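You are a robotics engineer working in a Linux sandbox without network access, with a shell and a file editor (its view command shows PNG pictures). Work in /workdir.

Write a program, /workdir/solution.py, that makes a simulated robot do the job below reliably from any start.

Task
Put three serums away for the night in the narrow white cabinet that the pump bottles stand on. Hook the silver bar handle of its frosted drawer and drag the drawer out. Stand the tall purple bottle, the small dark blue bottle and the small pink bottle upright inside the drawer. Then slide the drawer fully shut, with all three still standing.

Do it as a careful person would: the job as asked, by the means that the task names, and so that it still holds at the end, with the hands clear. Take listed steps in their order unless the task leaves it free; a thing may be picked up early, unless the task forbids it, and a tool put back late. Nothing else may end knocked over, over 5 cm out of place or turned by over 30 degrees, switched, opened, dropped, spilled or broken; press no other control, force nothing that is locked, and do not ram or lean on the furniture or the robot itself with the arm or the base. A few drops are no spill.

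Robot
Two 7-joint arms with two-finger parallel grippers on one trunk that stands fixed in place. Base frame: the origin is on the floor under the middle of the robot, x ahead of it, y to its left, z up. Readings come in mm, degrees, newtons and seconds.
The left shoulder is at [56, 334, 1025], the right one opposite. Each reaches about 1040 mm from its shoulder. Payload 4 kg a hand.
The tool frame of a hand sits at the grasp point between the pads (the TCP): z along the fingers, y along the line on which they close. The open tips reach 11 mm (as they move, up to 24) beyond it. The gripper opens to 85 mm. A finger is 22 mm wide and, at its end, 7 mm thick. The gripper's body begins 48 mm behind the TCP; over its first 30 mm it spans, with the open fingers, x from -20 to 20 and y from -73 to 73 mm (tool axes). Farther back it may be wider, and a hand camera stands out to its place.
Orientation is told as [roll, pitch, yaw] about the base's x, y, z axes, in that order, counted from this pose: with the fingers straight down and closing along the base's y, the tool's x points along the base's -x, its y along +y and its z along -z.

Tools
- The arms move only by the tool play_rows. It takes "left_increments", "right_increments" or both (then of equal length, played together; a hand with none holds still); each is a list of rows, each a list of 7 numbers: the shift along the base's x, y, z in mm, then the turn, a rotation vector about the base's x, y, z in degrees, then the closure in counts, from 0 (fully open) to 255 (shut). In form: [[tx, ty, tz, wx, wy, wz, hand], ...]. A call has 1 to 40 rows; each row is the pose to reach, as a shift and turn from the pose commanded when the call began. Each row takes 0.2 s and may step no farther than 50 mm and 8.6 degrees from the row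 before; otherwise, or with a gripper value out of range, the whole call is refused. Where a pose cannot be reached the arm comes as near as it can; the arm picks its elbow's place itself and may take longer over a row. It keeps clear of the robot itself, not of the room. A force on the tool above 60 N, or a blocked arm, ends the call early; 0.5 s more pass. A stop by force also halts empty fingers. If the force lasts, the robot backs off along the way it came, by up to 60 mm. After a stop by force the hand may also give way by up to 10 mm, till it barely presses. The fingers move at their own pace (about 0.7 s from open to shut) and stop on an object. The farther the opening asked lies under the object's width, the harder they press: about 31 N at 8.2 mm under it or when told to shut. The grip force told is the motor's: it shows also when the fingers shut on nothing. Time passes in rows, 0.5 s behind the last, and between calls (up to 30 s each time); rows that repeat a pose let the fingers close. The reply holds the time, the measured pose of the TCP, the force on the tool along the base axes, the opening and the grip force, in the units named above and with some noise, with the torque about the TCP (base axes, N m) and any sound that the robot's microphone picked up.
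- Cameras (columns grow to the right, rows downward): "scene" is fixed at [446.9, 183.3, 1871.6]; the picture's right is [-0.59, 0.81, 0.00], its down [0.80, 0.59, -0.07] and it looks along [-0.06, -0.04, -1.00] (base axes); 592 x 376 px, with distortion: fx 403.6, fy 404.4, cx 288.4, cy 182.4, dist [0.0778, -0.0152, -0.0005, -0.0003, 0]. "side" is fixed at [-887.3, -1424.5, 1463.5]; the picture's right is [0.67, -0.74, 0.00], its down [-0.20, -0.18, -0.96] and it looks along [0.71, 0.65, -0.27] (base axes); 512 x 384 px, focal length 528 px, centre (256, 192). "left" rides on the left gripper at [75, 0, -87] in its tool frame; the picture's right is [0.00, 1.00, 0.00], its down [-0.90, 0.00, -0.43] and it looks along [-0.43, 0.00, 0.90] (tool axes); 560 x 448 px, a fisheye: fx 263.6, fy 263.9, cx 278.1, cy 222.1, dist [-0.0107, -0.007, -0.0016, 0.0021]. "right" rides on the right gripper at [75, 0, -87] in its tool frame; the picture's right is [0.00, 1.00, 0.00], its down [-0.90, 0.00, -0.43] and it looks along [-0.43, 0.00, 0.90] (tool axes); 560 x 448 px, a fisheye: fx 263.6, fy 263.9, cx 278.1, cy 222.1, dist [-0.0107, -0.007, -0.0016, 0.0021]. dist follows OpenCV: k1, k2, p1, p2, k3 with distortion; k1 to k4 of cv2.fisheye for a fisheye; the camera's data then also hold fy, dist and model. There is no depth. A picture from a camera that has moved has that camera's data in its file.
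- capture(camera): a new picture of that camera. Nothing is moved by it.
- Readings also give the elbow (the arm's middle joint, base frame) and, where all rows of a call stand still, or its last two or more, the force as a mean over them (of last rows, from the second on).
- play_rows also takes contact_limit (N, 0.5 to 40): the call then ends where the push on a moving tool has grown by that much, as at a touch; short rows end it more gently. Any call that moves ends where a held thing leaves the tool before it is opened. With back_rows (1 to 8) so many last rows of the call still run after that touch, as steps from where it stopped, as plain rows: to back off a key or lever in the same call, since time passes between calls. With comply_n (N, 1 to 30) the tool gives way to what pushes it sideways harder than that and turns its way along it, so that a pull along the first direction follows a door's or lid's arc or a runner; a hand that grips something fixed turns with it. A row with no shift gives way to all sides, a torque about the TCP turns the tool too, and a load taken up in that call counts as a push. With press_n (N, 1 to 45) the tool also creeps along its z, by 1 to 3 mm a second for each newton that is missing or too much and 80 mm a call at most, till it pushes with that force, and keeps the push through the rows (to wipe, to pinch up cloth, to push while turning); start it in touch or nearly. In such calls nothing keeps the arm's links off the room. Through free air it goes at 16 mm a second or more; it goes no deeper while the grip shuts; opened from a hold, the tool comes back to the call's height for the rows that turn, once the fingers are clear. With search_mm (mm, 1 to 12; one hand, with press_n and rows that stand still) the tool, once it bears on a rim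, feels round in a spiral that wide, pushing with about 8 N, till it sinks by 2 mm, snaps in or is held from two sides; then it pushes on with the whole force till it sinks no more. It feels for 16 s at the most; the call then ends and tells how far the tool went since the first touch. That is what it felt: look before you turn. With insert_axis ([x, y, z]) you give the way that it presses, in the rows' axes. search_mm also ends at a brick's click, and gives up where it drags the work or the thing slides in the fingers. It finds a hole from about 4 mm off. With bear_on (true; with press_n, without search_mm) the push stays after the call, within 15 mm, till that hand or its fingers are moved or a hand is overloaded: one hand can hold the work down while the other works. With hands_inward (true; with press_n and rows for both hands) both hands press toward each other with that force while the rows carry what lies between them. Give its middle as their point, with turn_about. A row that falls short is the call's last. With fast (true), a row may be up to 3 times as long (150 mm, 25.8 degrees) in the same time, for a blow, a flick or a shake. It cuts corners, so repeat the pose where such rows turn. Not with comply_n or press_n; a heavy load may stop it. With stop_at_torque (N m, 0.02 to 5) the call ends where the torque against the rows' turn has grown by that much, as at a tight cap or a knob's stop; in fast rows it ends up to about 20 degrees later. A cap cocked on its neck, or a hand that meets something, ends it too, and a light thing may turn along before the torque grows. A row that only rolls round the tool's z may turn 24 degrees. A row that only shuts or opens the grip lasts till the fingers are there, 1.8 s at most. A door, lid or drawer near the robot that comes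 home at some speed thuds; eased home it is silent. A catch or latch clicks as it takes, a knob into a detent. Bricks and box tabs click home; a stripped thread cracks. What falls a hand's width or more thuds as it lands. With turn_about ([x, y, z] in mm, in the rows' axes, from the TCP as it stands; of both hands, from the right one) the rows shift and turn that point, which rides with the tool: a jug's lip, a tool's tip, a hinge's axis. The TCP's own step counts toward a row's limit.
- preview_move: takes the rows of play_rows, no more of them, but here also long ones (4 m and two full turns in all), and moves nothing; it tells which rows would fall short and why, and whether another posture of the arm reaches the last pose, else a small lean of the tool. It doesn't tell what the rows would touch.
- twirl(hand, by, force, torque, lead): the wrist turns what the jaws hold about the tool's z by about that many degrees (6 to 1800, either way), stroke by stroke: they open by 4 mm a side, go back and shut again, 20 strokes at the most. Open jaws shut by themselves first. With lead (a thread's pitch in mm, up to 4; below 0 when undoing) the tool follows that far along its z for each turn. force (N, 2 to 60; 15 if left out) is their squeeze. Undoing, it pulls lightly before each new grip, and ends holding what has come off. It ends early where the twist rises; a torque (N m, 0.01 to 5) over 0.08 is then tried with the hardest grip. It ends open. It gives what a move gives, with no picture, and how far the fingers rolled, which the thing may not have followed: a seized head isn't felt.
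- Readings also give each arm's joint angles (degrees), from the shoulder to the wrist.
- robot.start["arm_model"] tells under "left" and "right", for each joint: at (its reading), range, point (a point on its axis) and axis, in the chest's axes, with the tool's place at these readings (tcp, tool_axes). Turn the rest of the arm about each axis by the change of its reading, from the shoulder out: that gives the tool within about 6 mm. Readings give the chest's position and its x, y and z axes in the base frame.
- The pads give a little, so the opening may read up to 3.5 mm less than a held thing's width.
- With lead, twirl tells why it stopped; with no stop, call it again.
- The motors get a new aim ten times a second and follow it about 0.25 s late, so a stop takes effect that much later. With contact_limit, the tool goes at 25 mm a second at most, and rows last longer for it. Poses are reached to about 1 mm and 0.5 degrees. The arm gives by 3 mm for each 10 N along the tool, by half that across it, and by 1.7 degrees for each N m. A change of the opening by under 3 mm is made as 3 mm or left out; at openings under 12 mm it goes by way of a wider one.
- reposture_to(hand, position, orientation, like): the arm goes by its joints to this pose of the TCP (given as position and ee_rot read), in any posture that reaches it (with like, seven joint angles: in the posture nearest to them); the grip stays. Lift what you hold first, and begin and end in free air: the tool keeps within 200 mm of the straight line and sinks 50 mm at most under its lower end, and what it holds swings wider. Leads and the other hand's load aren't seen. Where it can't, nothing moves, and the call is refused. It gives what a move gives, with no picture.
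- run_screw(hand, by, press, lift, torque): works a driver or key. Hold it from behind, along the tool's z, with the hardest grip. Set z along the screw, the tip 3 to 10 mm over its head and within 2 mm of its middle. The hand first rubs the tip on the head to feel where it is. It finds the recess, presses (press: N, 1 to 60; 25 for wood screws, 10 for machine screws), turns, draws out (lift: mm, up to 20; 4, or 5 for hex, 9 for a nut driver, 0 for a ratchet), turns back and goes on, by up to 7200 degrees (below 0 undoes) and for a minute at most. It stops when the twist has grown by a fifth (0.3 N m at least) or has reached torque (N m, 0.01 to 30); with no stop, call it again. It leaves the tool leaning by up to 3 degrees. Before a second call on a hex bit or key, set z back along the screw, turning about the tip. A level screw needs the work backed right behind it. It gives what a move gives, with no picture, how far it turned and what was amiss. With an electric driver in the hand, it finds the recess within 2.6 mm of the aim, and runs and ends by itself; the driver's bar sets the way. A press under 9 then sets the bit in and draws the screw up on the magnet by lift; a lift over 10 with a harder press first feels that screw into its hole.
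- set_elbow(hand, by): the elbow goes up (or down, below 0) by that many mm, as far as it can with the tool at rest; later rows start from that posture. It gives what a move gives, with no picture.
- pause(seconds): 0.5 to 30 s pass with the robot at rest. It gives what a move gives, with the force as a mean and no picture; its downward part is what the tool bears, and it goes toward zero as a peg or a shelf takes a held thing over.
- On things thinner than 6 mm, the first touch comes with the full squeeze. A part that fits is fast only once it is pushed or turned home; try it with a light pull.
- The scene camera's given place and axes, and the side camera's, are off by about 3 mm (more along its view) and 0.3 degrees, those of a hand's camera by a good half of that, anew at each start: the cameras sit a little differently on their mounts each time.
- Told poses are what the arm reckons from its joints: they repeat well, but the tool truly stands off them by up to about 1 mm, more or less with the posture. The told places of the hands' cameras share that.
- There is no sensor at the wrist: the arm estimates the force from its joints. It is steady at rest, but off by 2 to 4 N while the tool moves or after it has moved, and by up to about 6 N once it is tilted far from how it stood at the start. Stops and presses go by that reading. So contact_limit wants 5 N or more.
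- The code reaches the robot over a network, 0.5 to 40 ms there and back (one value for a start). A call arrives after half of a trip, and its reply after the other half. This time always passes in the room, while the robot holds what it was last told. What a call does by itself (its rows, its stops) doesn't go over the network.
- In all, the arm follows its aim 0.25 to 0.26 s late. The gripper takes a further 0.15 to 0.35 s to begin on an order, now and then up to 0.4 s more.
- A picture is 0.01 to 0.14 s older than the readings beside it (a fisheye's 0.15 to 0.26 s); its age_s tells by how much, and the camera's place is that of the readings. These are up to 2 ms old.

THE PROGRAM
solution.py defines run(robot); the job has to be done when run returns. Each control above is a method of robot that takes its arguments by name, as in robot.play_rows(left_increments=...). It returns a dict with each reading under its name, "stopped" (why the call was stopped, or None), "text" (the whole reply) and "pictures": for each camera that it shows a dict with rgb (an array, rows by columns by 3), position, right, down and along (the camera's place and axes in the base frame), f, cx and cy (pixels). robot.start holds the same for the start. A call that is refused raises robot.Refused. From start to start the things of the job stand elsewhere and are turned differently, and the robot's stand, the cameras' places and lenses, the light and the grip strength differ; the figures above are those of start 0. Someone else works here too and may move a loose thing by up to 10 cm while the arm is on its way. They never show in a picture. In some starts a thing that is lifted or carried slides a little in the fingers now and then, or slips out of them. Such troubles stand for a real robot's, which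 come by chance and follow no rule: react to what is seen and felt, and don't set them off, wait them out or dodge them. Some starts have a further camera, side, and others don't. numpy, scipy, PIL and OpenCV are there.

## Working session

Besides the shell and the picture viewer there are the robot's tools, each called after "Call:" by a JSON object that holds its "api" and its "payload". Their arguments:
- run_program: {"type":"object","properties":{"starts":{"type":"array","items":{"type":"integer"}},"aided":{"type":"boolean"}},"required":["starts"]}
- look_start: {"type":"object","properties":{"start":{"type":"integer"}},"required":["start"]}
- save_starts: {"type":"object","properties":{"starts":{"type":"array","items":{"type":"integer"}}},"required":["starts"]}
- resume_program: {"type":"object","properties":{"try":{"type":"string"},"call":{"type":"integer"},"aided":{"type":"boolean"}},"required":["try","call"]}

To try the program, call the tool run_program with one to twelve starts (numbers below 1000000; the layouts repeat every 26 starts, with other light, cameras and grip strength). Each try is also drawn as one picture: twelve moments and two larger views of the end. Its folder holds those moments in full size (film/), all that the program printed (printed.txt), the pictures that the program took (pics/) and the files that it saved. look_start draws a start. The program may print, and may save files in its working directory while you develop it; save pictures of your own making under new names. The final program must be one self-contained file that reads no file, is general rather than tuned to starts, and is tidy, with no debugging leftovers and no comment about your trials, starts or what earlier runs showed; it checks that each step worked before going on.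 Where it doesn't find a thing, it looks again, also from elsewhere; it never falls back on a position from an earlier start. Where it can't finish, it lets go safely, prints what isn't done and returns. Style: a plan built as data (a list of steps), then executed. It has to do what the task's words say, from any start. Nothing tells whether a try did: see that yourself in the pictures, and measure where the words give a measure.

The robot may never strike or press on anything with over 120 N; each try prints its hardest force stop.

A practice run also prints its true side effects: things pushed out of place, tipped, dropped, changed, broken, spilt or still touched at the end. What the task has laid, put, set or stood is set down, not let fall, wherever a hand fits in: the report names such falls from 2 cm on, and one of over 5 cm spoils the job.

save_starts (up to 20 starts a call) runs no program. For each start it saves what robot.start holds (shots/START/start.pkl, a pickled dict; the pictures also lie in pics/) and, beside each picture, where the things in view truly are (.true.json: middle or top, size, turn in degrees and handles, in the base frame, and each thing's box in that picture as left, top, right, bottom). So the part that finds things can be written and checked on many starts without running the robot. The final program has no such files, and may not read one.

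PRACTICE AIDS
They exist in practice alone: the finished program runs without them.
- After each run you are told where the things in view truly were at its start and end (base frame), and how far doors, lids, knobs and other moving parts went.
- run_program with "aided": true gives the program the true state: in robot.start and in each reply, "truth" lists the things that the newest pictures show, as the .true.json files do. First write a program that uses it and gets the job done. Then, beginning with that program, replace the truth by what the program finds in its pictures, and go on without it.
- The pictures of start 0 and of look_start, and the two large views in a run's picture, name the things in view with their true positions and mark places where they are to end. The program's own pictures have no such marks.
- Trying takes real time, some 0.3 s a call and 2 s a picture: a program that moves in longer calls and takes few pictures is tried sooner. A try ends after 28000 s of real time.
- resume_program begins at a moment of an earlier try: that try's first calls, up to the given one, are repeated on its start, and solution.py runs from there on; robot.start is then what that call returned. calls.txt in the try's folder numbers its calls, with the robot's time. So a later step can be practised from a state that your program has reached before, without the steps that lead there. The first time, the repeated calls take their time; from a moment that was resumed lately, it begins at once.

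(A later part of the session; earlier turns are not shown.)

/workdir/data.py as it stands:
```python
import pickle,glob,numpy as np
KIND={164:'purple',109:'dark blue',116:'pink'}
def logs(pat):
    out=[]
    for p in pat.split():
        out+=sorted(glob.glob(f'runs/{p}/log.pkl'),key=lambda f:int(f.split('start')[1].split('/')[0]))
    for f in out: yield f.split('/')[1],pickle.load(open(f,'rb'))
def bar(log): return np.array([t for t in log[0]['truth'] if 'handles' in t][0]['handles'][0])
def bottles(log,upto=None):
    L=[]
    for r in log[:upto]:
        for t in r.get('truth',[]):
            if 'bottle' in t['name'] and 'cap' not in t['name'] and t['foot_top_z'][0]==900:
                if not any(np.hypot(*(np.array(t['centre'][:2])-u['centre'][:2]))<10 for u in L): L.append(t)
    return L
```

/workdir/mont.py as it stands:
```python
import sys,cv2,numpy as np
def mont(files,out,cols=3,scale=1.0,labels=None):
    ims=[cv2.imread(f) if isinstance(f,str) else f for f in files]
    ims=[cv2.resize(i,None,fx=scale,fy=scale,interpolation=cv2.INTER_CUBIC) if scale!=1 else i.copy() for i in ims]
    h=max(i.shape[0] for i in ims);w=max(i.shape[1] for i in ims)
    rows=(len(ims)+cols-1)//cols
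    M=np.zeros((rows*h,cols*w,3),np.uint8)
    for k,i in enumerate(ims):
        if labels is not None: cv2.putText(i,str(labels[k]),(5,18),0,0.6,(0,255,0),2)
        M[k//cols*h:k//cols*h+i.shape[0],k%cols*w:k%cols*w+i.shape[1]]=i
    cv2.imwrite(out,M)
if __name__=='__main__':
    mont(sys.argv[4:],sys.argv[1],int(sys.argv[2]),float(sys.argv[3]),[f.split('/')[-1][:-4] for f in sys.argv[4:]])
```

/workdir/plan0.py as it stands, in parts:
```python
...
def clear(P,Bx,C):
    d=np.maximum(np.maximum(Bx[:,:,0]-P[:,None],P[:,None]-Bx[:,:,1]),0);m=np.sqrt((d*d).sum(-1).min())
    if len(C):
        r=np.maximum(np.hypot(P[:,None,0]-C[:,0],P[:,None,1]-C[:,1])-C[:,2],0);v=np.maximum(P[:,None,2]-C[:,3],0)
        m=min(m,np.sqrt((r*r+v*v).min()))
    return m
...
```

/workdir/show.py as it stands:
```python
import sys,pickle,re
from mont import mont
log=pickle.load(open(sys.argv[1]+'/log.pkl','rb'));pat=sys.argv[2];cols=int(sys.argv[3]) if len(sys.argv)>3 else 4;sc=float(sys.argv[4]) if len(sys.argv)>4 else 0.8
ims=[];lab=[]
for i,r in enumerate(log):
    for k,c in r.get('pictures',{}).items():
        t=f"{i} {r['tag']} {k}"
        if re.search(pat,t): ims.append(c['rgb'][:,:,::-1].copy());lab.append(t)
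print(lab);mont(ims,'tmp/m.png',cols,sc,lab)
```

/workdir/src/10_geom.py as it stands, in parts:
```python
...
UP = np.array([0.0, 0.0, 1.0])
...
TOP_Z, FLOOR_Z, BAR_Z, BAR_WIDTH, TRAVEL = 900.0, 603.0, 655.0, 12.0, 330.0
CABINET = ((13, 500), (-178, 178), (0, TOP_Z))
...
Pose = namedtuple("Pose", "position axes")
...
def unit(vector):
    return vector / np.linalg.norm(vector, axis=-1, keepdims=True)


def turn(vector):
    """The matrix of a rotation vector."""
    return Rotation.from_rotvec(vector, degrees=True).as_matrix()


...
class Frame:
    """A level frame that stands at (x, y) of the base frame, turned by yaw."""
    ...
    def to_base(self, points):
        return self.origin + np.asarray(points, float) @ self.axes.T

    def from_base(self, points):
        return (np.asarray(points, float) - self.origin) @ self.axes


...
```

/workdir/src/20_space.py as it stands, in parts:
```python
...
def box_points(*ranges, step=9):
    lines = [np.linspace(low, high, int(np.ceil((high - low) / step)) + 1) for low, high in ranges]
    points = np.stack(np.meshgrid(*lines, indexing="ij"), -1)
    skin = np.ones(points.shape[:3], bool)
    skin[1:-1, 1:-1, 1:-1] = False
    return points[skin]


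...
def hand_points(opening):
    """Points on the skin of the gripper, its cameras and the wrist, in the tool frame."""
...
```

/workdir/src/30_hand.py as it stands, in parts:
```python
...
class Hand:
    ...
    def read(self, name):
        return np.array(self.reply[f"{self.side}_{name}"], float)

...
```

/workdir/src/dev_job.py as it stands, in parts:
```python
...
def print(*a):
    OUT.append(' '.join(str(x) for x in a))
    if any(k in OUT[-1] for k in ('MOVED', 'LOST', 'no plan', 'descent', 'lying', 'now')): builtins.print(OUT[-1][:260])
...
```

```bash
cd /workdir; python show.py runs/012_start6 'home|L2|R2|R1|front right|hook' 3 0.9; ls runs
```

```text
['1 home left', '2 home right', '3 home scene', '4 L2 left', '5 R2 right', '6 R1 right', '7 front right', '8 hook right', '54 shut front right']
003_start4
004_start4
005_start5
006_start11
007_start11
008_start0
008_start23
008_start5
009_start0
009_start1
009_start10
009_start11
009_start2
009_start3
009_start4
009_start5
009_start6
009_start7
009_start8
009_start9
010_start12
010_start13
010_start14
010_start15
010_start16
010_start17
010_start18
010_start19
010_start20
010_start21
010_start22
010_start24
011_start0
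011_start1
012_start10
012_start11
012_start14
012_start15
012_start2
012_start3
012_start4
012_start5
012_start6
012_start7
012_start8
012_start9
013_start12
013_start13
013_start16
013_start17
013_start18
013_start19
013_start20
013_start21
013_start22
013_start23
013_start24
013_start25
014_start12
015_start12
016_start12
```

View /workdir/tmp/m.png

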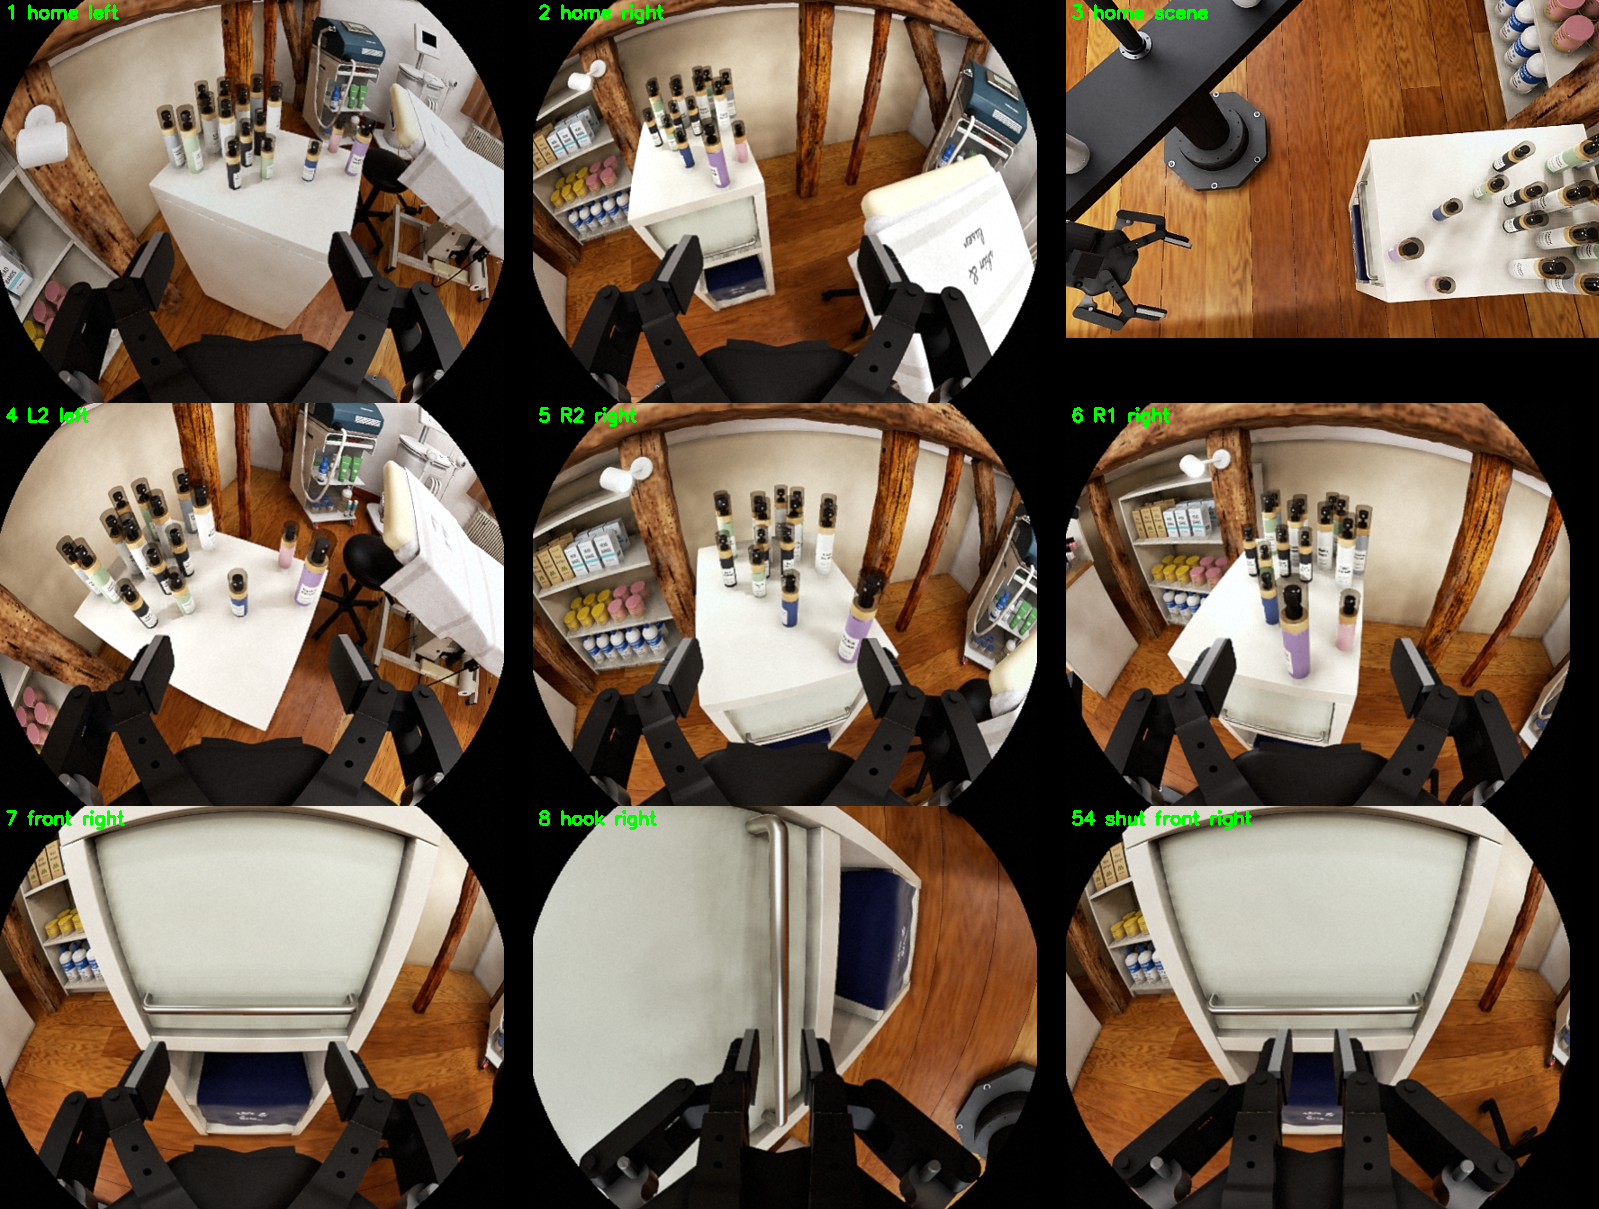

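```bash
cd /workdir; python show.py runs/012_start6 '(look|hover|around|gripped|carry1|check) (purple|dark blue) left' 4 0.8; cat runs/012_start6/out.txt | grep -v MOVED | cut -c1-220
```

```text
['10 look purple left', '12 hover purple left', '13 around purple left', '14 gripped purple left', '16 carry1 purple left', '22 check purple left', '24 look dark blue left', '26 hover dark blue left', '27 around dark blue left', '28 gripped dark blue left', '30 carry1 dark blue left', '36 check dark blue left']
pulled True [-319.5    0.1    0. ] [-0.8 -0.6 -0.2] 11.5 [ 1.2 -0.4  3.1] [-36.   80.4 -46.4 124.7 -11.6 -34.4  -3.1]
purple [ 40.3 -81.3 900. ] gap 18 yaw -68 pitch 35 lift [ 0.  0. 45.] place [103.4 -80.3 717.4]
  w 35.5 | w35.5 d[  6. -32.] t1 | w35.5 d[  5. -32.] t1 | w35.3 d[  5. -33.] t1 | w35.3 d[  6. -33.] t1
  down False [ 0.4 -1.   1. ] [-0.5 -0.1  1.5]  | w35.3 d[  5. -33.] t0 q [ 23.3  72.  -13.2  77.5  52.7 -24.  -19.2]
dark blue [142.1  -4.9 900. ] gap 17 yaw -59 pitch 35 lift [ 0.  0. 45.] place [168.6 -50.3 675.4]
  w 29.5 | w29.5 d[  5. -39.] t0 | w29.5 d[  5. -40.] t1 | w29.5 d[  5. -39.] t0 | w29.5 d[  3. -42.] t3
  down False [ 0.4 -0.4 24.7] [-1.6  0.7  0.7]  | w29.5 d[  2. -42.] t1 q [  16.2   78.5  -38.1   86.1  153.5   43.6 -126.6]
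pink [ 104.7 -147.1  900. ] gap 15 yaw -66 pitch 30 lift [ 0.  0. 45.] place [106.1 -17.3 682. ]
  w 29.5 | w29.5 d[  5. -21.] t1 | w29.5 d[  5. -21.] t0 | w29.5 d[  6. -21.] t0 | w29.5 d[  5. -21.] t0
  down False [ 0.3 -0.8  0.2] [0.1 0.7 1.9]  | w29.5 d[  6. -21.] t0 q [  7.   80.5 -29.4  84.6  58.9 -27.2   2.5]
shut True False [ 0.6 -0.3 -0.8] [-17.3   2.7   1.4] 
```

View /workdir/tmp/m.png

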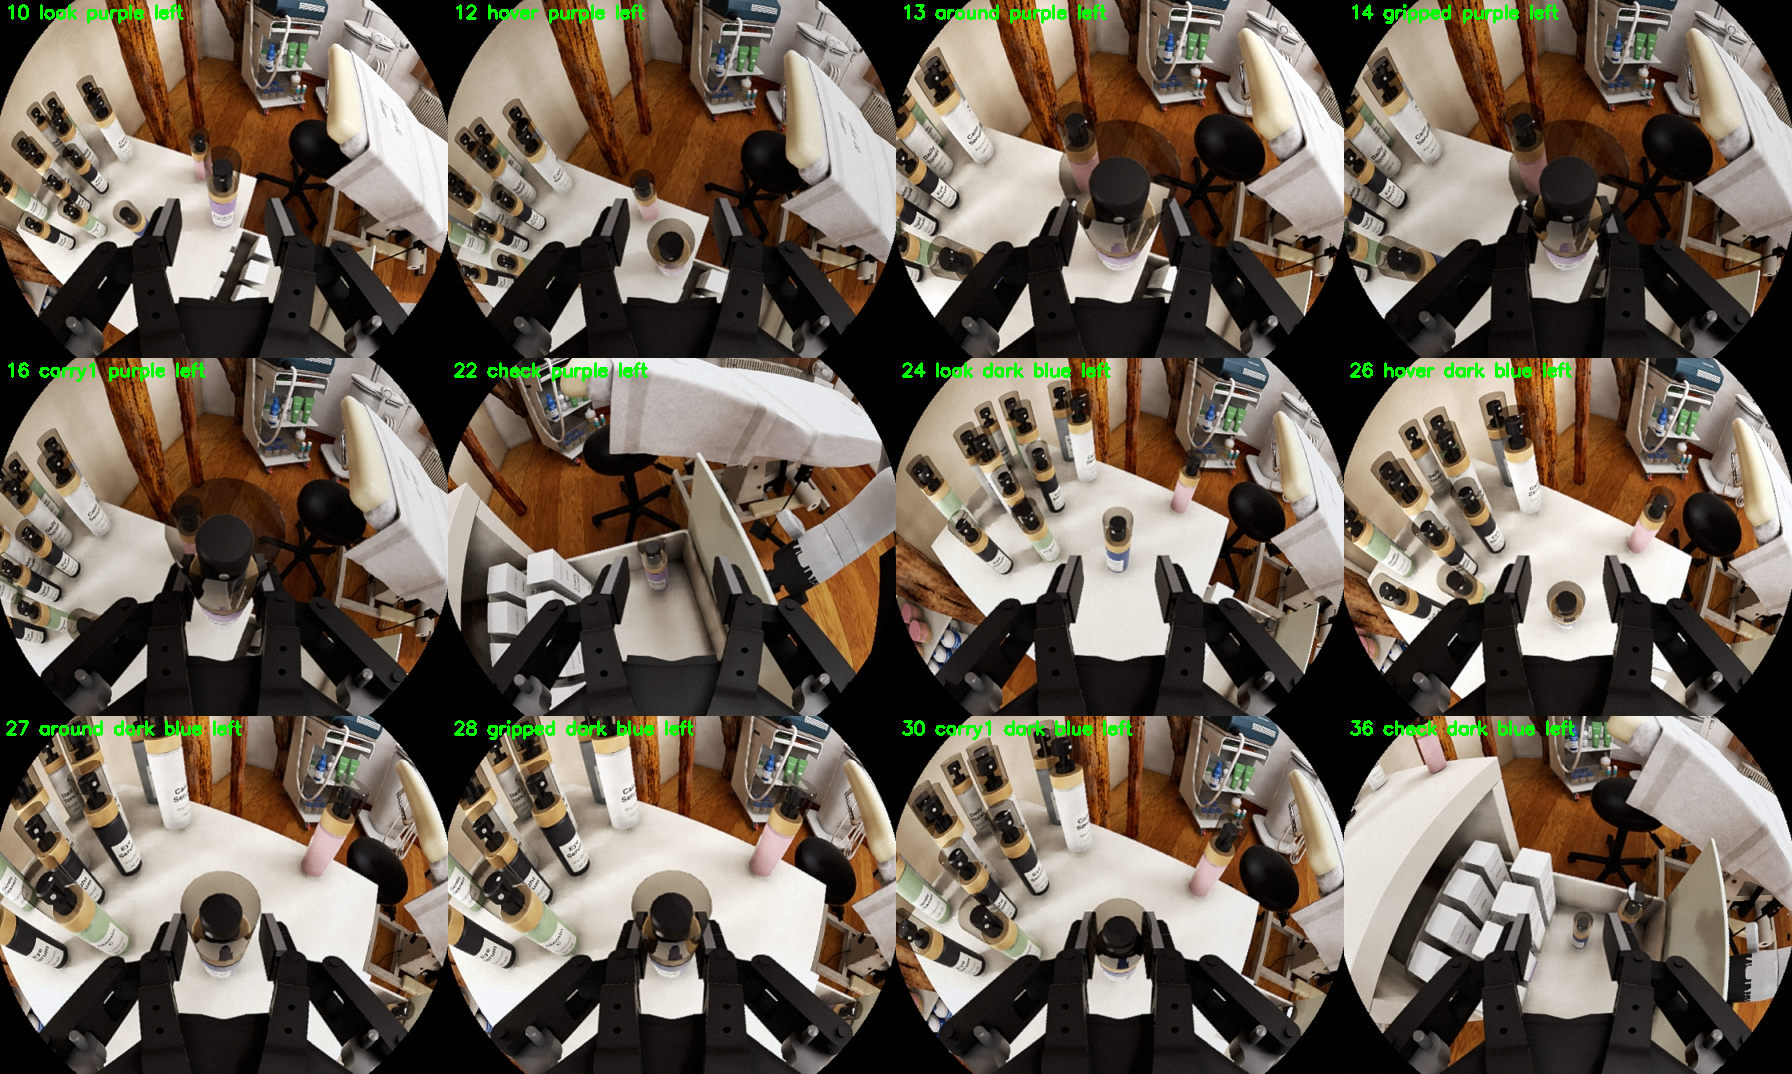

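```bash
cd /workdir; cat > src/40_view.py <<'E'


# ---------------------------------------------------------------- pictures

class View:
    """A picture with its camera, in the base frame; blind masks what the robot itself hides."""

    def __init__(self, picture, hand=None):
        self.rgb = np.asarray(picture["rgb"], np.float32)
        self.position = np.array(picture["position"], float)
        self.axes = np.array([picture["right"], picture["down"], picture["along"]], float)
        self.focal = np.array([picture["f"], picture.get("fy", picture["f"])])
        self.centre = np.array([picture["cx"], picture["cy"]])
        self.lens = np.r_[picture.get("dist", []), np.zeros(5)]
        self.fisheye = picture.get("model") == "fisheye"
        self.pale = ndimage.gaussian_filter(self.rgb.min(-1), 0.6)
        self.clear = np.ones(self.pale.shape, np.float32)
        if hand:
            rows, columns = np.indices(self.pale.shape)
            self.clear[np.hypot(columns - self.centre[0], rows - self.centre[1]) > self.focal[0]] = 0
            pose, opening = hand
            skin = hand_points(opening)
            skin = pose.position + skin[(skin[:, 2] > -96) & (skin[:, 0] < 30)] @ pose.axes.T
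            for column, row in self.project(skin).round().astype(int).tolist():
                cv2.circle(self.clear, (column, row), 3, 0, -1)
            self.clear = cv2.morphologyEx(self.clear, cv2.MORPH_OPEN, np.ones((19, 19)))

    def project(self, points):
        x, y, z = np.moveaxis((points - self.position) @ self.axes.T, -1, 0)
        k = self.lens
        if self.fisheye:
            radius = np.hypot(x, y) + 1e-9
            angle = np.arctan2(radius, z)
            scale = angle * np.polyval([k[3], k[2], k[1], k[0], 1], np.minimum(angle ** 2, 2)) / radius
            flat = np.stack([x * scale, y * scale], -1)
        else:
            x, y = x / np.maximum(z, 1), y / np.maximum(z, 1)
            square = np.minimum(x * x + y * y, 2)
            scale = np.polyval([k[4], k[1], k[0], 1], square)
            flat = np.stack([x * scale + 2 * k[2] * x * y + k[3] * (square + 2 * x * x),
                             y * scale + 2 * k[3] * x * y + k[2] * (square + 2 * y * y)], -1)
        return self.centre + self.focal * flat


def sample(image, pixels):
    """The image's values at pixels; zero outside."""
    flat = pixels.reshape(-1, 2).astype(np.float32)
    grid = np.resize(flat, (len(flat) // 1000 + 1, 1000, 2))
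    values = cv2.remap(image, grid, None, cv2.INTER_LINEAR)
    return values.reshape(grid.size // 2, -1)[:len(flat)].reshape(pixels.shape[:-1] + image.shape[2:])
E
cat > t_mask.py <<'E'
exec(''.join(open(f'src/{f}.py').read() for f in ('10_geom','20_space','30_hand','40_view')))
from data import *; from mont import mont
ims=[]
name,log=next(logs('012_start6'))
def tool_pose(pic):
    # tool pose from the camera's
    C=np.array([pic['right'],pic['down'],pic['along']]).T
    T=np.array([[0,1,0],[-0.90,0,-0.43],[-0.43,0,0.90]]).T;T=T/np.linalg.norm(T,axis=0)
    A=C@T.T
    return Pose(np.array(pic['position'])-A@[75,0,-87],A)
for i in (1,10,12,14,30,36):
    r=log[i];pic=list(r['pictures'].values())[0]
    fr=Frame(*bar(log)[:2],45);p=r['pose'];pose=Pose(fr.to_base(p[0]),fr.axes@p[1])
    print((np.array(pic['position'])-pose.position)@pose.axes, np.round(np.array([pic['right'],pic['down'],pic['along']])@pose.axes,3).tolist())
    v=View(pic,(pose,r['opening']));im=pic['rgb'][:,:,::-1].copy();im[v.clear==0,2]=np.minimum(im[v.clear==0,2].astype(int)+90,255);ims.append(im)
mont(ims,'tmp/m.png',3,1)
E
python t_mask.py
```

```text
[ 74.56971719   1.06553432 -87.82802465] [[0.002, 1.0, -0.001], [-0.903, 0.001, -0.431], [-0.43, 0.002, 0.903]]
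[ 74.40708078   1.18095497 -87.70063669] [[0.002, 1.0, -0.001], [-0.902, 0.001, -0.431], [-0.431, 0.002, 0.902]]
[ 74.35152999   1.32601575 -87.69145723] [[0.002, 1.0, -0.001], [-0.903, 0.001, -0.43], [-0.43, 0.002, 0.903]]
[ 74.4721073    1.16480939 -87.41961137] [[0.002, 1.0, 0.001], [-0.903, 0.002, -0.43], [-0.431, 0.0, 0.903]]
[ 74.53745284   1.24818061 -87.59845985] [[0.002, 1.0, -0.0], [-0.902, 0.001, -0.431], [-0.431, 0.001, 0.902]]
[ 74.55050493   1.57727574 -87.49642516] [[0.002, 1.0, 0.0], [-0.903, 0.002, -0.43], [-0.43, 0.001, 0.903]]
```

View /workdir/tmp/m.png

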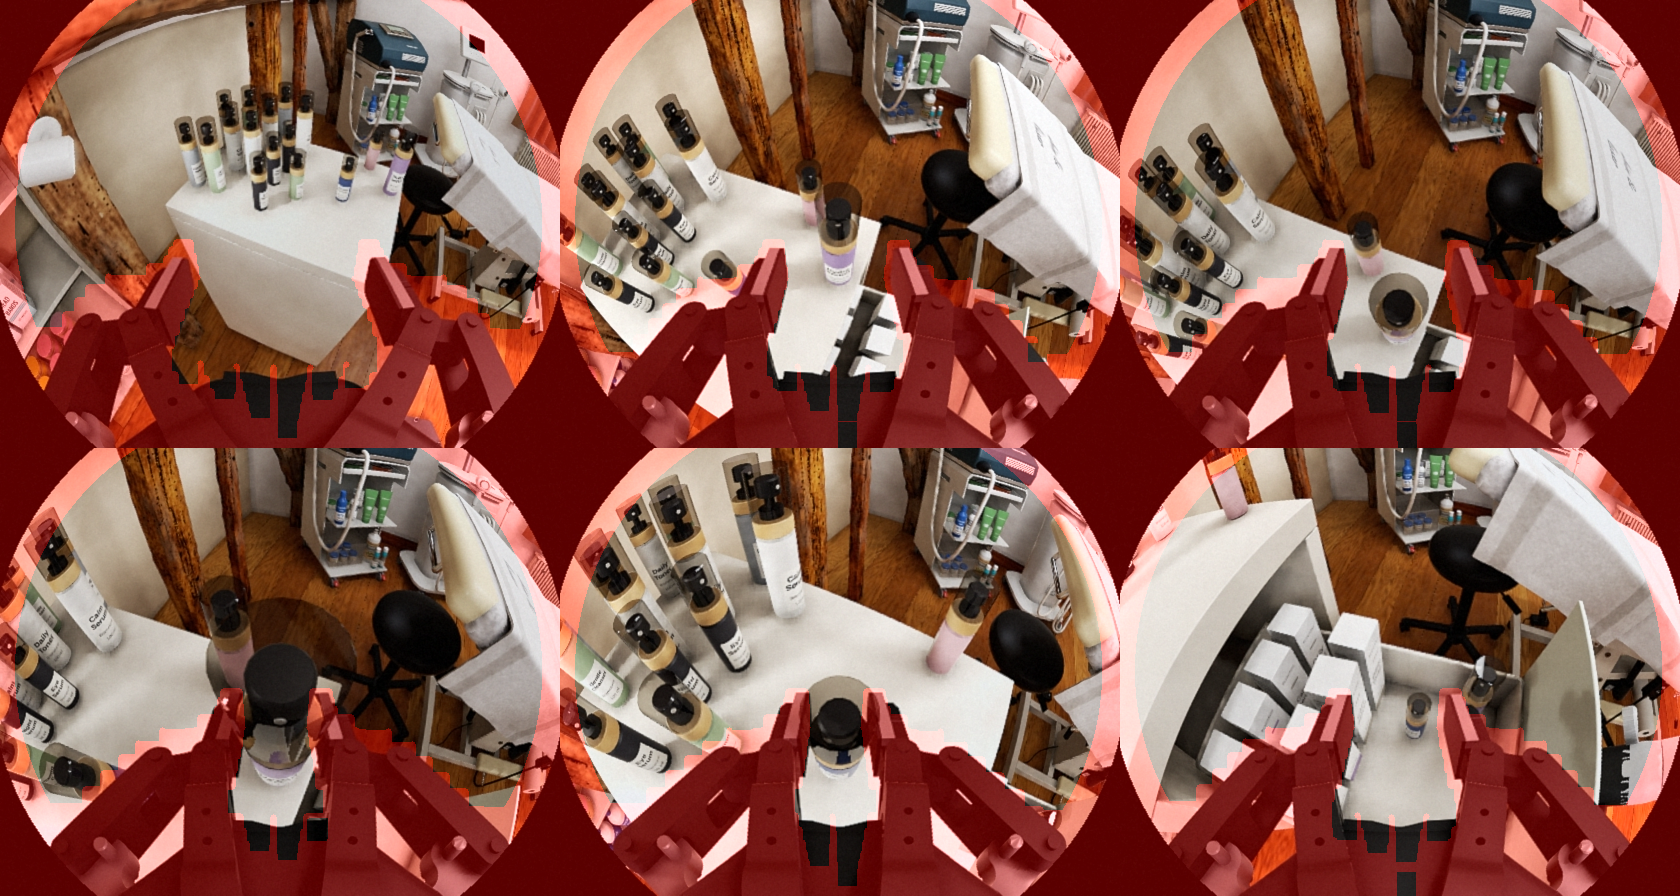

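```bash
cd /workdir; python - <<'E'
s=open('src/40_view.py').read()
a=s.index("        if hand:");b=s.index("    def project")
s=s[:a]+'''        if hand:
            self.mask_hand(*hand)

    def mask_hand(self, pose, opening):
        rows, columns = np.indices(self.clear.shape)
        self.clear[np.hypot(columns - self.centre[0], rows - self.centre[1]) > 1.04 * self.focal[0]] = 0
        half = opening / 2
        tip = box_points((-11, 11), (half, half + 10), (-20, 24 - 0.13 * opening))
        link = np.vstack([box_points((-19, 19), (half + 3, half + 27), (-25, -18)),
                          box_points((-19, 19), (14, 75), (-88, -78))])
        palm = box_points((-30, 36), (-75, 75), (-110, -82))
        for part in (tip, tip * [1, -1, 1], link, link * [1, -1, 1], palm):
            outline = cv2.convexHull(self.project(pose.position + part @ pose.axes.T).astype(np.int32))
            cv2.fillConvexPoly(self.clear, outline, 0)

'''+s[b:]
open('src/40_view.py','w').write(s)
E
python t_mask.py >/dev/null
cat > src/42_cabinet.py <<'E'


# ---------------------------------------------------------------- finding the cabinet

def locate_top(views):
    """A rough frame for the cabinet, from the white oblong that all views share at its top's level."""
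    step, (near, far), (right, left) = 5, *CABINET[:2]
    across, along = np.mgrid[-130:131, -130:131] * step
    middle = np.array([800.0, 100.0, 0.0])
    oblong = np.zeros((2 * left // step + 13, 60), np.float32)
    oblong[6:-6, 6:] = 1
    inner = cv2.erode(oblong, np.ones((3, 3))) - cv2.erode(oblong, np.ones((15, 15)))
    outer = 1 - cv2.dilate(oblong, np.ones((3, 3)))
    pattern = inner / inner.sum() - outer / outer.sum()
    grid = middle + np.stack([along, across, np.full(along.shape, TOP_Z)], -1)
    white = np.full(along.shape, np.inf)
    for view in views:
        pixels = view.project(grid)
        seen = sample(view.clear, pixels) > 0.99
        pale = sample(view.pale, pixels) / np.percentile(view.pale, 95)
        white = np.where(seen, np.minimum(white, pale), white)
    white = np.clip(np.nan_to_num(white, posinf=0.5), 0.25, 0.7).astype(np.float32)
    best = (-np.inf, None)
    for yaw in range(-45, 91, 3):
        turned = np.stack([along, across], -1) @ turn(UP * yaw)[:2, :2].T / step + 130
        match = cv2.matchTemplate(sample(white, turned), pattern, cv2.TM_CCORR)
        row, column = np.unravel_index(match.argmax(), match.shape)
        corner = [(column + 5.5 - 130) * step - near, (row + len(oblong) / 2 - 130.5) * step, 0]
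        best = max(best, (match.max(), (*(middle + turn(UP * yaw) @ corner)[:2], yaw)))
    return best[0], Frame(*best[1])


def outline_points(view, frame):
    """Points on those edges of the cabinet that bound it in a view, with steps along and off them."""
    box, eye = np.array(CABINET, float), frame.from_base(view.position)
    box[2, 0] = 400
    found = []
    for axis, first, second in ((0, 1, 2), (1, 0, 2), (2, 0, 1)):
        for i, j in np.ndindex(2, 2):
            facing = [(eye[k] - box[k, side]) * (2 * side - 1) > 0 for k, side in ((first, i), (second, j))]
            if facing[0] != facing[1] and (second != 2 or j == 1):
                points = np.zeros((30, 3, 3))
                points[..., axis] = np.linspace(box[axis, 0] + 10, box[axis, 1] - 10, 30)[:, None]
                points[..., first], points[..., second] = box[first, i], box[second, j]
                points[:, 1, axis] += 1
                points[:, 2, [first, second]] += 2 * i - 1, 2 * j - 1
                found.append(points)
    return np.vstack(found)


def find_edges(view, frame, reach):
    """Outline points of the cabinet with the pixels and normals of the edges seen near them."""
    points = outline_points(view, frame)
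    pixels, ahead, outside = np.moveaxis(view.project(frame.to_base(points)), 1, 0)
    normals = unit(ahead - pixels)[:, ::-1] * [1, -1]
    normals *= np.sign(((outside - pixels) * normals).sum(-1, keepdims=True))
    offsets = np.arange(-reach - 1, reach + 1.1, 0.25)
    lines = pixels[:, None] + offsets[:, None] * normals[:, None]
    pale = sample(view.pale, lines) / np.percentile(view.pale, 95)
    fall = pale[:, :-8] - pale[:, 8:]
    good = (fall.max(1) > 0.15) & (sample(view.clear, lines).min(1) > 0.99)
    edges = pixels + offsets[4:-4][fall.argmax(1), None] * normals
    return points[good, 0], edges[good], normals[good]


def fit_cabinet(views, frame):
    """The frame that lays the cabinet's outline on its edges, and how many edge points agree."""
    def misses(place, edges):
        return np.concatenate([((view.project(Frame(*place).to_base(points)) - pixels) * normals).sum(-1)
                               for view, (points, pixels, normals) in zip(views, edges)] + [np.zeros(3)])

    for reach in (10, 5, 3):
        edges = [find_edges(view, frame, reach) for view in views]
        fit = least_squares(misses, frame.place, args=(edges,), loss="cauchy", f_scale=reach / 3)
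        frame = Frame(*fit.x)
    return frame, int((np.abs(fit.fun) < 2).sum())
E
cat > off.py <<'E'
import os,time
exec(''.join(open(f'src/{f}').read() for f in sorted(os.listdir('src')) if f[0].isdigit() and f<'60'))
from data import *; from mont import mont
np.set_printoptions(precision=1, suppress=True, linewidth=200)
def tool_pose(pic):
    C=np.array([pic['right'],pic['down'],pic['along']]).T
    T=np.array([[0,1,0],[-0.902,0,-0.431],[-0.431,0,0.902]]).T;T=T/np.linalg.norm(T,axis=0)
    A=C@T.T
    return Pose(np.array(pic['position'])-A@[75,0,-87],A)
def mk(r,cam=None):
    cam=cam or list(r['pictures'])[0];pic=r['pictures'][cam]
    return View(pic,(tool_pose(pic),r.get('opening',85)) if cam in('left','right') else None)
def tagged(log,*tags): return [r for r in log if r['tag'] in tags]
E
cat > t_cab.py <<'E'
from off import *
for name,log in logs('009_start* 010_start* 008_start23 013_start*'):
    vs=[mk(r) for r in tagged(log,'home')];t=time.time()
    sc,f=locate_top(vs);b=bar(log);T=np.r_[b[:2],45]
    f2,n=fit_cabinet(vs,f)
    more=[mk(r) for r in tagged(log,'R2','R1','L2','front')]
    f3,n3=fit_cabinet(vs+more,f2)
    f4,n4=fit_cabinet(vs[1:2]+[mk(r) for r in tagged(log,'R2','R1','front')],f2)
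    e=lambda f:np.r_[((f.place-T)@turn([0,0,45]))[:2],f.place[2]-45]
    print(name,len(vs),'%.2f'%sc,e(f),e(f2),n,e(f3),n3,e(f4),n4,'%.1fs'%(time.time()-t))
E
python t_cab.py
```

```text
009_start0 3 0.29 [-15.4  -5.3   3. ] [-4.4  1.5 -0.8] 193 [-3.2  1.6 -0.5] 350 [ 2.1 -0.6  0.1] 193 0.3s
009_start1 3 0.34 [-10.2 -10.    3. ] [-1.1 -1.9 -0.7] 233 [-1.5 -1.1 -0.4] 438 [-1.  -1.4  0.1] 229 0.2s
009_start2 3 0.34 [-9.1  1.8  0. ] [-4.6  0.6 -0.1] 257 [-3.6  0.6  0.1] 478 [-1.3  0.5  0.1] 225 0.2s
009_start3 3 0.38 [-9.1 -2.7  0. ] [-4.1 -0.2 -0.3] 245 [-4.  -0.6 -0.2] 453 [-4.5 -0.7  0. ] 233 0.2s
009_start4 3 0.39 [ 0.9 -2.7  0. ] [-0.2  0.4 -0.6] 258 [1.6 0.2 0.1] 429 [1.4 0.2 0.1] 225 0.2s
009_start5 3 0.30 [-3.9 -2.9  0. ] [-0.1  5.9 -0.9] 219 [-0.2  4.8 -0.1] 405 [0.9 4.  0.1] 220 0.2s
009_start6 3 0.38 [-9.1  2.3  0. ] [-4.2  3.9 -0.2] 289 [-3.2  2.7 -0. ] 490 [-0.7  2.3  0.1] 235 0.2s
009_start7 3 0.33 [-4.1  2.8  0. ] [ 0.1  1.  -0. ] 302 [0.5 1.1 0.1] 522 [ 3.6  0.1 -0.2] 238 0.2s
009_start8 3 0.42 [-4.1  2.3  0. ] [-2.5  2.6 -0.3] 239 [-1.7  2.  -0.1] 429 [-0.2  3.1 -0.2] 240 0.2s
009_start9 3 0.38 [-4.1 -2.7  0. ] [-4.1 -2.9  0.1] 275 [-3.1 -0.9  0.2] 437 [ 3.5 -0.4  0.1] 199 0.2s
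009_start10 3 0.36 [-9.1  2.3  0. ] [-3.7  3.4 -0.2] 286 [-2.   2.6 -0. ] 454 [ 0.4  4.1 -0. ] 169 0.2s
009_start11 3 0.28 [-9.5  4.2 -3. ] [-2.1 -1.2 -0.1] 201 [-2.1 -0.4 -0.1] 341 [ 2.6  2.4 -0.4] 233 0.2s
010_start12 3 0.31 [-9.3 -2.9  0. ] [-2.   2.4 -0.2] 178 [-2.   2.  -0.5] 392 [-3.   2.6 -0.6] 245 0.2s
010_start13 3 0.37 [-3.9  2.5  0. ] [-0.1  3.  -0.4] 246 [-0.4  2.2 -0.2] 394 [ 4.   2.2 -0.2] 182 0.2s
010_start14 3 0.30 [-9.1  7.3  0. ] [-5.5  7.3 -0.2] 292 [-5.3  6.8 -0.2] 474 [ 0.6  6.3 -0.1] 212 0.2s
010_start15 3 0.34 [ 1.1 -2.5  0. ] [-1.7 -0.4 -0.1] 300 [-1.4  0.3 -0.1] 492 [-1.2  2.  -0.6] 225 0.2s
010_start16 3 0.35 [-8.6 -2.7  0. ] [-2.7  2.3 -0.5] 234 [-1.3  1.8  0.1] 441 [ 0.1  3.4 -0.1] 228 0.2s
010_start17 3 0.36 [-7.1 12.2 -3. ] [-5.6  3.  -0.5] 270 [-4.3  2.9 -0.4] 422 [2.  1.8 0.2] 228 0.2s
010_start18 3 0.39 [-4.1 -2.7  0. ] [-3.3  1.6 -0.3] 284 [-2.4  2.  -0.2] 413 [-0.1  1.7  0.1] 206 0.3s
010_start19 3 0.33 [-13.6  -7.7   0. ] [-4.  -5.8  0.2] 257 [-4.6 -5.3  0.3] 405 [ 1.3 -0.4 -0.1] 200 0.2s
010_start20 3 0.42 [-8.9  2.1  0. ] [-3.3  2.5 -0.3] 188 [-3.  2.  0.] 373 [1.8 1.1 0.3] 223 0.2s
010_start21 3 0.26 [0.9 2.3 0. ] [-8.7  4.  -0.1] 255 [-6.9  4.2 -0.5] 396 [ 0.2  2.  -0.3] 201 0.2s
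010_start22 3 0.42 [-4.1  2.3  0. ] [-1.9  1.3 -0.1] 287 [-2.2  1.4 -0. ] 517 [-2.7  1.8 -0.1] 254 0.2s
010_start24 3 0.39 [-4.1 -3.2  0. ] [-3.5 -0.8 -0.3] 260 [-2.1 -0.9  0.1] 466 [-2.3 -1.2  0.4] 214 0.2s
008_start23 3 0.39 [-3.4 -2.5  0. ] [-3.5 -0.2 -0. ] 270 [-3.3 -2.1  0.2] 575 [-1.8 -2.2  0.1] 313 0.2s
013_start12 3 0.25 [ 479.8 -226.    39. ] [ 471.3 -225.3   46.2] 49 [ 477.5 -231.9   47.8] 46 [ 248.  -193.5   31.9] 25 0.2s
013_start13 3 0.36 [-3.9  2.5  0. ] [-0.5  2.  -0.2] 237 [-0.4  1.  -0.2] 263 [ 1.6 -0.1  0.6] 101 0.2s
013_start16 3 0.34 [-3.6 -2.7  0. ] [-2.6  3.3 -0.6] 270 [-1.5  2.9 -0.3] 288 [-0.7  3.5 -0.3] 122 0.2s
013_start17 3 0.36 [-14.1   2.8   0. ] [-4.7  3.  -0.6] 257 [-3.6  2.9 -0.6] 258 [ 1.1  1.8 -0. ] 123 0.2s
013_start18 3 0.37 [-4.1 -2.7  0. ] [-3.2  0.8 -0.4] 278 [-2.7  1.  -0.4] 289 [0.3 1.  0.3] 135 0.2s
013_start19 3 0.29 [ 1.4 -2.7  0. ] [-4.8 -5.6  0.1] 226 [-4.8 -5.5  0.1] 238 [ 0.5  4.9 -1.8] 116 0.2s
013_start20 3 0.41 [-8.9  2.1  0. ] [-5.6  1.6 -0. ] 186 [-3.3  1.8 -0.3] 195 [ 0.5  1.  -0. ] 119 0.2s
013_start21 3 0.28 [-9.1  2.3  0. ] [-10.1   4.6  -0.2] 231 [-5.3  4.8 -0.8] 251 [-2.1  3.6 -1. ] 123 0.2s
013_start22 3 0.41 [-4.1  2.3  0. ] [-0.7  1.7 -0.1] 283 [-1.3  1.8 -0.2] 311 [-3.   1.6 -0.1] 124 0.2s
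013_start23 3 0.38 [-8.4 -2.5  0. ] [-3.6  0.4 -0.1] 254 [-2.4 -0.2 -0.1] 289 [-1.4  0.6 -0.5] 129 0.2s
013_start24 3 0.38 [-4.1 -3.2  0. ] [-3.9  1.1 -0.7] 252 [-3.2  0.9 -0.6] 277 [-1.8  0.6 -0.2] 121 0.1s
013_start25 3 0.38 [-9.1  2.8  0. ] [-7.   4.1  0.2] 232 [-2.7  4.9 -0.4] 262 [-0.1  4.3 -0.3] 127 0.2s
```

View /workdir/tmp/m.png

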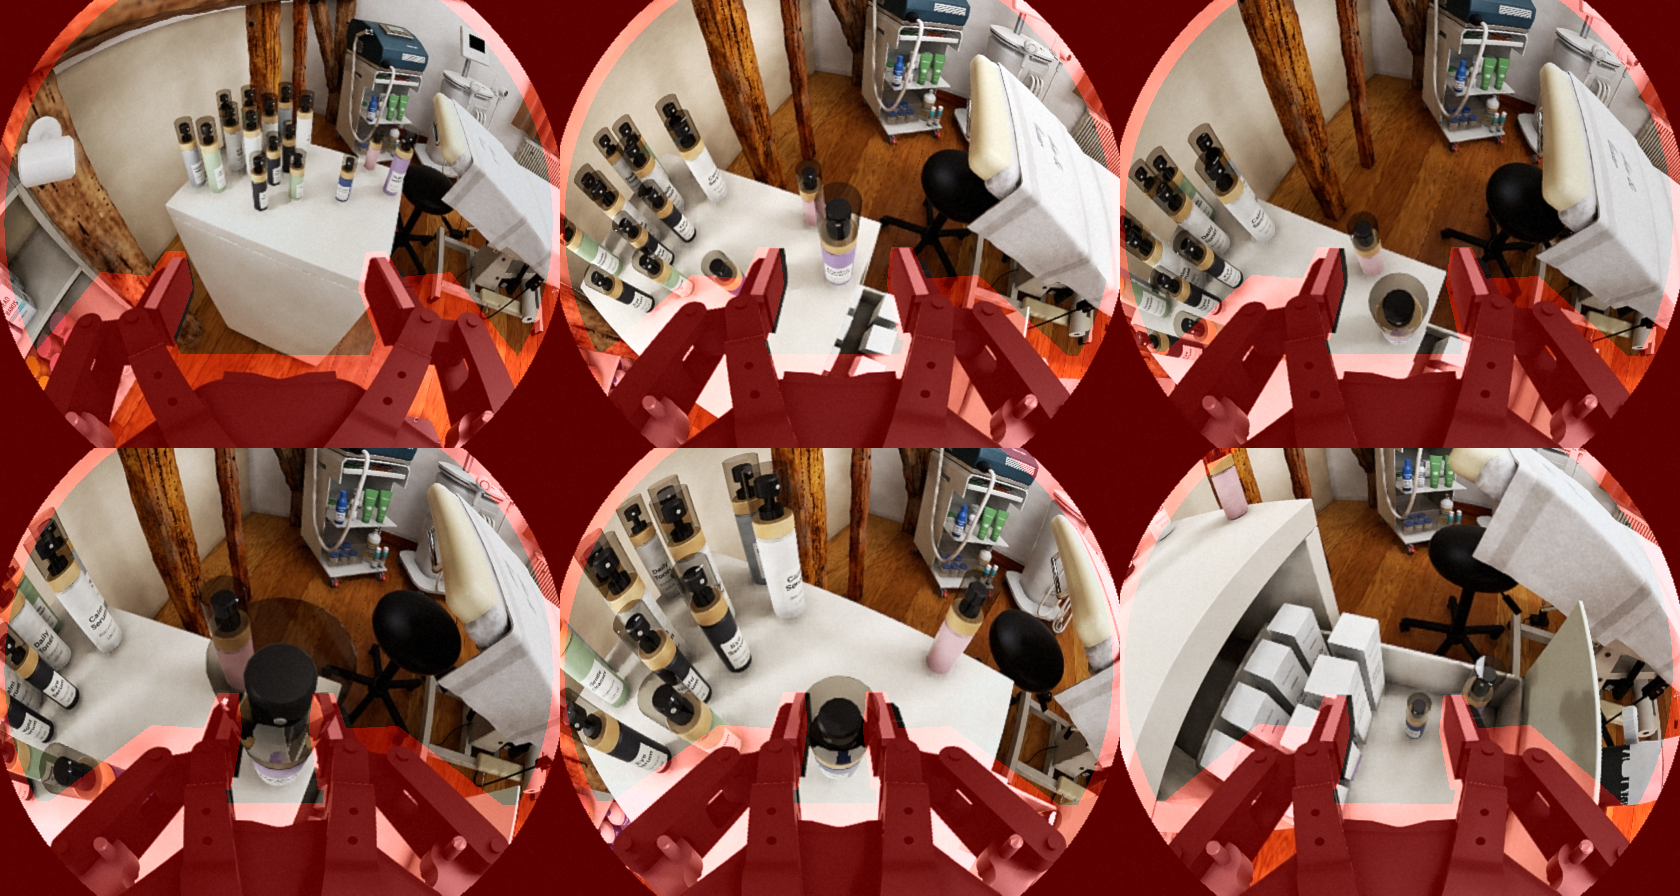

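```bash
cd /workdir; cat > t_cab2.py <<'E'
from off import *
ims=[]
for name,log in logs('013_start12 013_start21'):
    vs=[mk(r) for r in tagged(log,'home')];b=bar(log);f=Frame(*b[:2],45)
    for v,r in zip(vs,tagged(log,'home')):
        im=v.rgb[:,:,::-1].astype(np.uint8).copy()
        P,E,N=find_edges(v,f,5)
        for p in v.project(f.to_base(outline_points(v,f)[:,0])): cv2.circle(im,tuple(int(x) for x in p.round()),0,(0,0,255),-1)
        for p in E: cv2.circle(im,tuple(int(x) for x in p.round()),1,(0,255,0),-1)
        ims.append(im)
mont(ims,'tmp/m.png',3,1)
# residuals per edge in mm
import collections
D=collections.defaultdict(list)
for name,log in logs('009_start* 010_start*'):
    b=bar(log);f=Frame(*b[:2],45)
    for r in tagged(log,'home','L2','R2','R1','front'):
        v=mk(r);P,E,N=find_edges(v,f,5)
        res=((E-v.project(f.to_base(P)))*N).sum(-1)*np.linalg.norm(f.to_base(P)-v.position,axis=1)/v.focal[0]
        key=[tuple(int(x) if x in (13,500,-178,178,900) else '*' for x in p) for p in P]
        for k in set(key):
            m=[q==k for q in key]
            if sum(m)>6: D[r['tag'],list(r['pictures'])[0],k].append(np.median(res[m]))
for k in sorted(D,key=str):
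    if len(D[k])>5: print(k,len(D[k]),'%.1f +- %.1f'%(np.mean(D[k]),np.std(D[k])))
E
python t_cab2.py
```

```text
('L2', 'left', ('*', -178, 900)) 24 -0.3 +- 2.2
('L2', 'left', ('*', 178, 900)) 24 -0.6 +- 2.7
('L2', 'left', (13, '*', 900)) 24 2.4 +- 1.9
('L2', 'left', (500, '*', 900)) 24 -2.9 +- 2.8
('R1', 'right', ('*', -178, 900)) 24 -4.0 +- 2.7
('R1', 'right', ('*', 178, 900)) 24 3.2 +- 3.3
('R1', 'right', (13, -178, '*')) 24 -3.1 +- 2.5
('R1', 'right', (500, '*', 900)) 24 -0.2 +- 6.4
('R2', 'right', ('*', -178, 900)) 24 -0.9 +- 2.2
('R2', 'right', ('*', 178, 900)) 24 0.3 +- 2.0
('R2', 'right', (13, -178, '*')) 24 -1.5 +- 2.8
('R2', 'right', (500, '*', 900)) 24 2.2 +- 2.6
('front', 'right', (13, -178, '*')) 24 0.3 +- 1.8
('front', 'right', (13, 178, '*')) 24 0.4 +- 1.8
('home', 'left', ('*', -178, 900)) 24 -0.0 +- 2.4
('home', 'left', (13, '*', 900)) 20 2.9 +- 2.1
('home', 'left', (13, 178, '*')) 20 2.0 +- 2.1
('home', 'left', (500, '*', 900)) 24 -2.8 +- 2.6
('home', 'left', (500, 178, '*')) 20 -2.6 +- 3.5
('home', 'right', ('*', -178, 900)) 24 -1.7 +- 2.2
('home', 'right', ('*', 178, 900)) 24 0.8 +- 1.8
('home', 'right', (13, -178, '*')) 24 -1.6 +- 2.0
('home', 'right', (13, 178, '*')) 20 1.1 +- 2.2
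('home', 'right', (500, '*', 900)) 24 0.9 +- 4.0
('home', 'scene', ('*', -178, 900)) 16 0.0 +- 4.3
('home', 'scene', ('*', 178, 900)) 21 -1.6 +- 4.7
('home', 'scene', (13, -178, '*')) 18 3.0 +- 3.7
('home', 'scene', (13, 178, '*')) 17 2.0 +- 4.5
```

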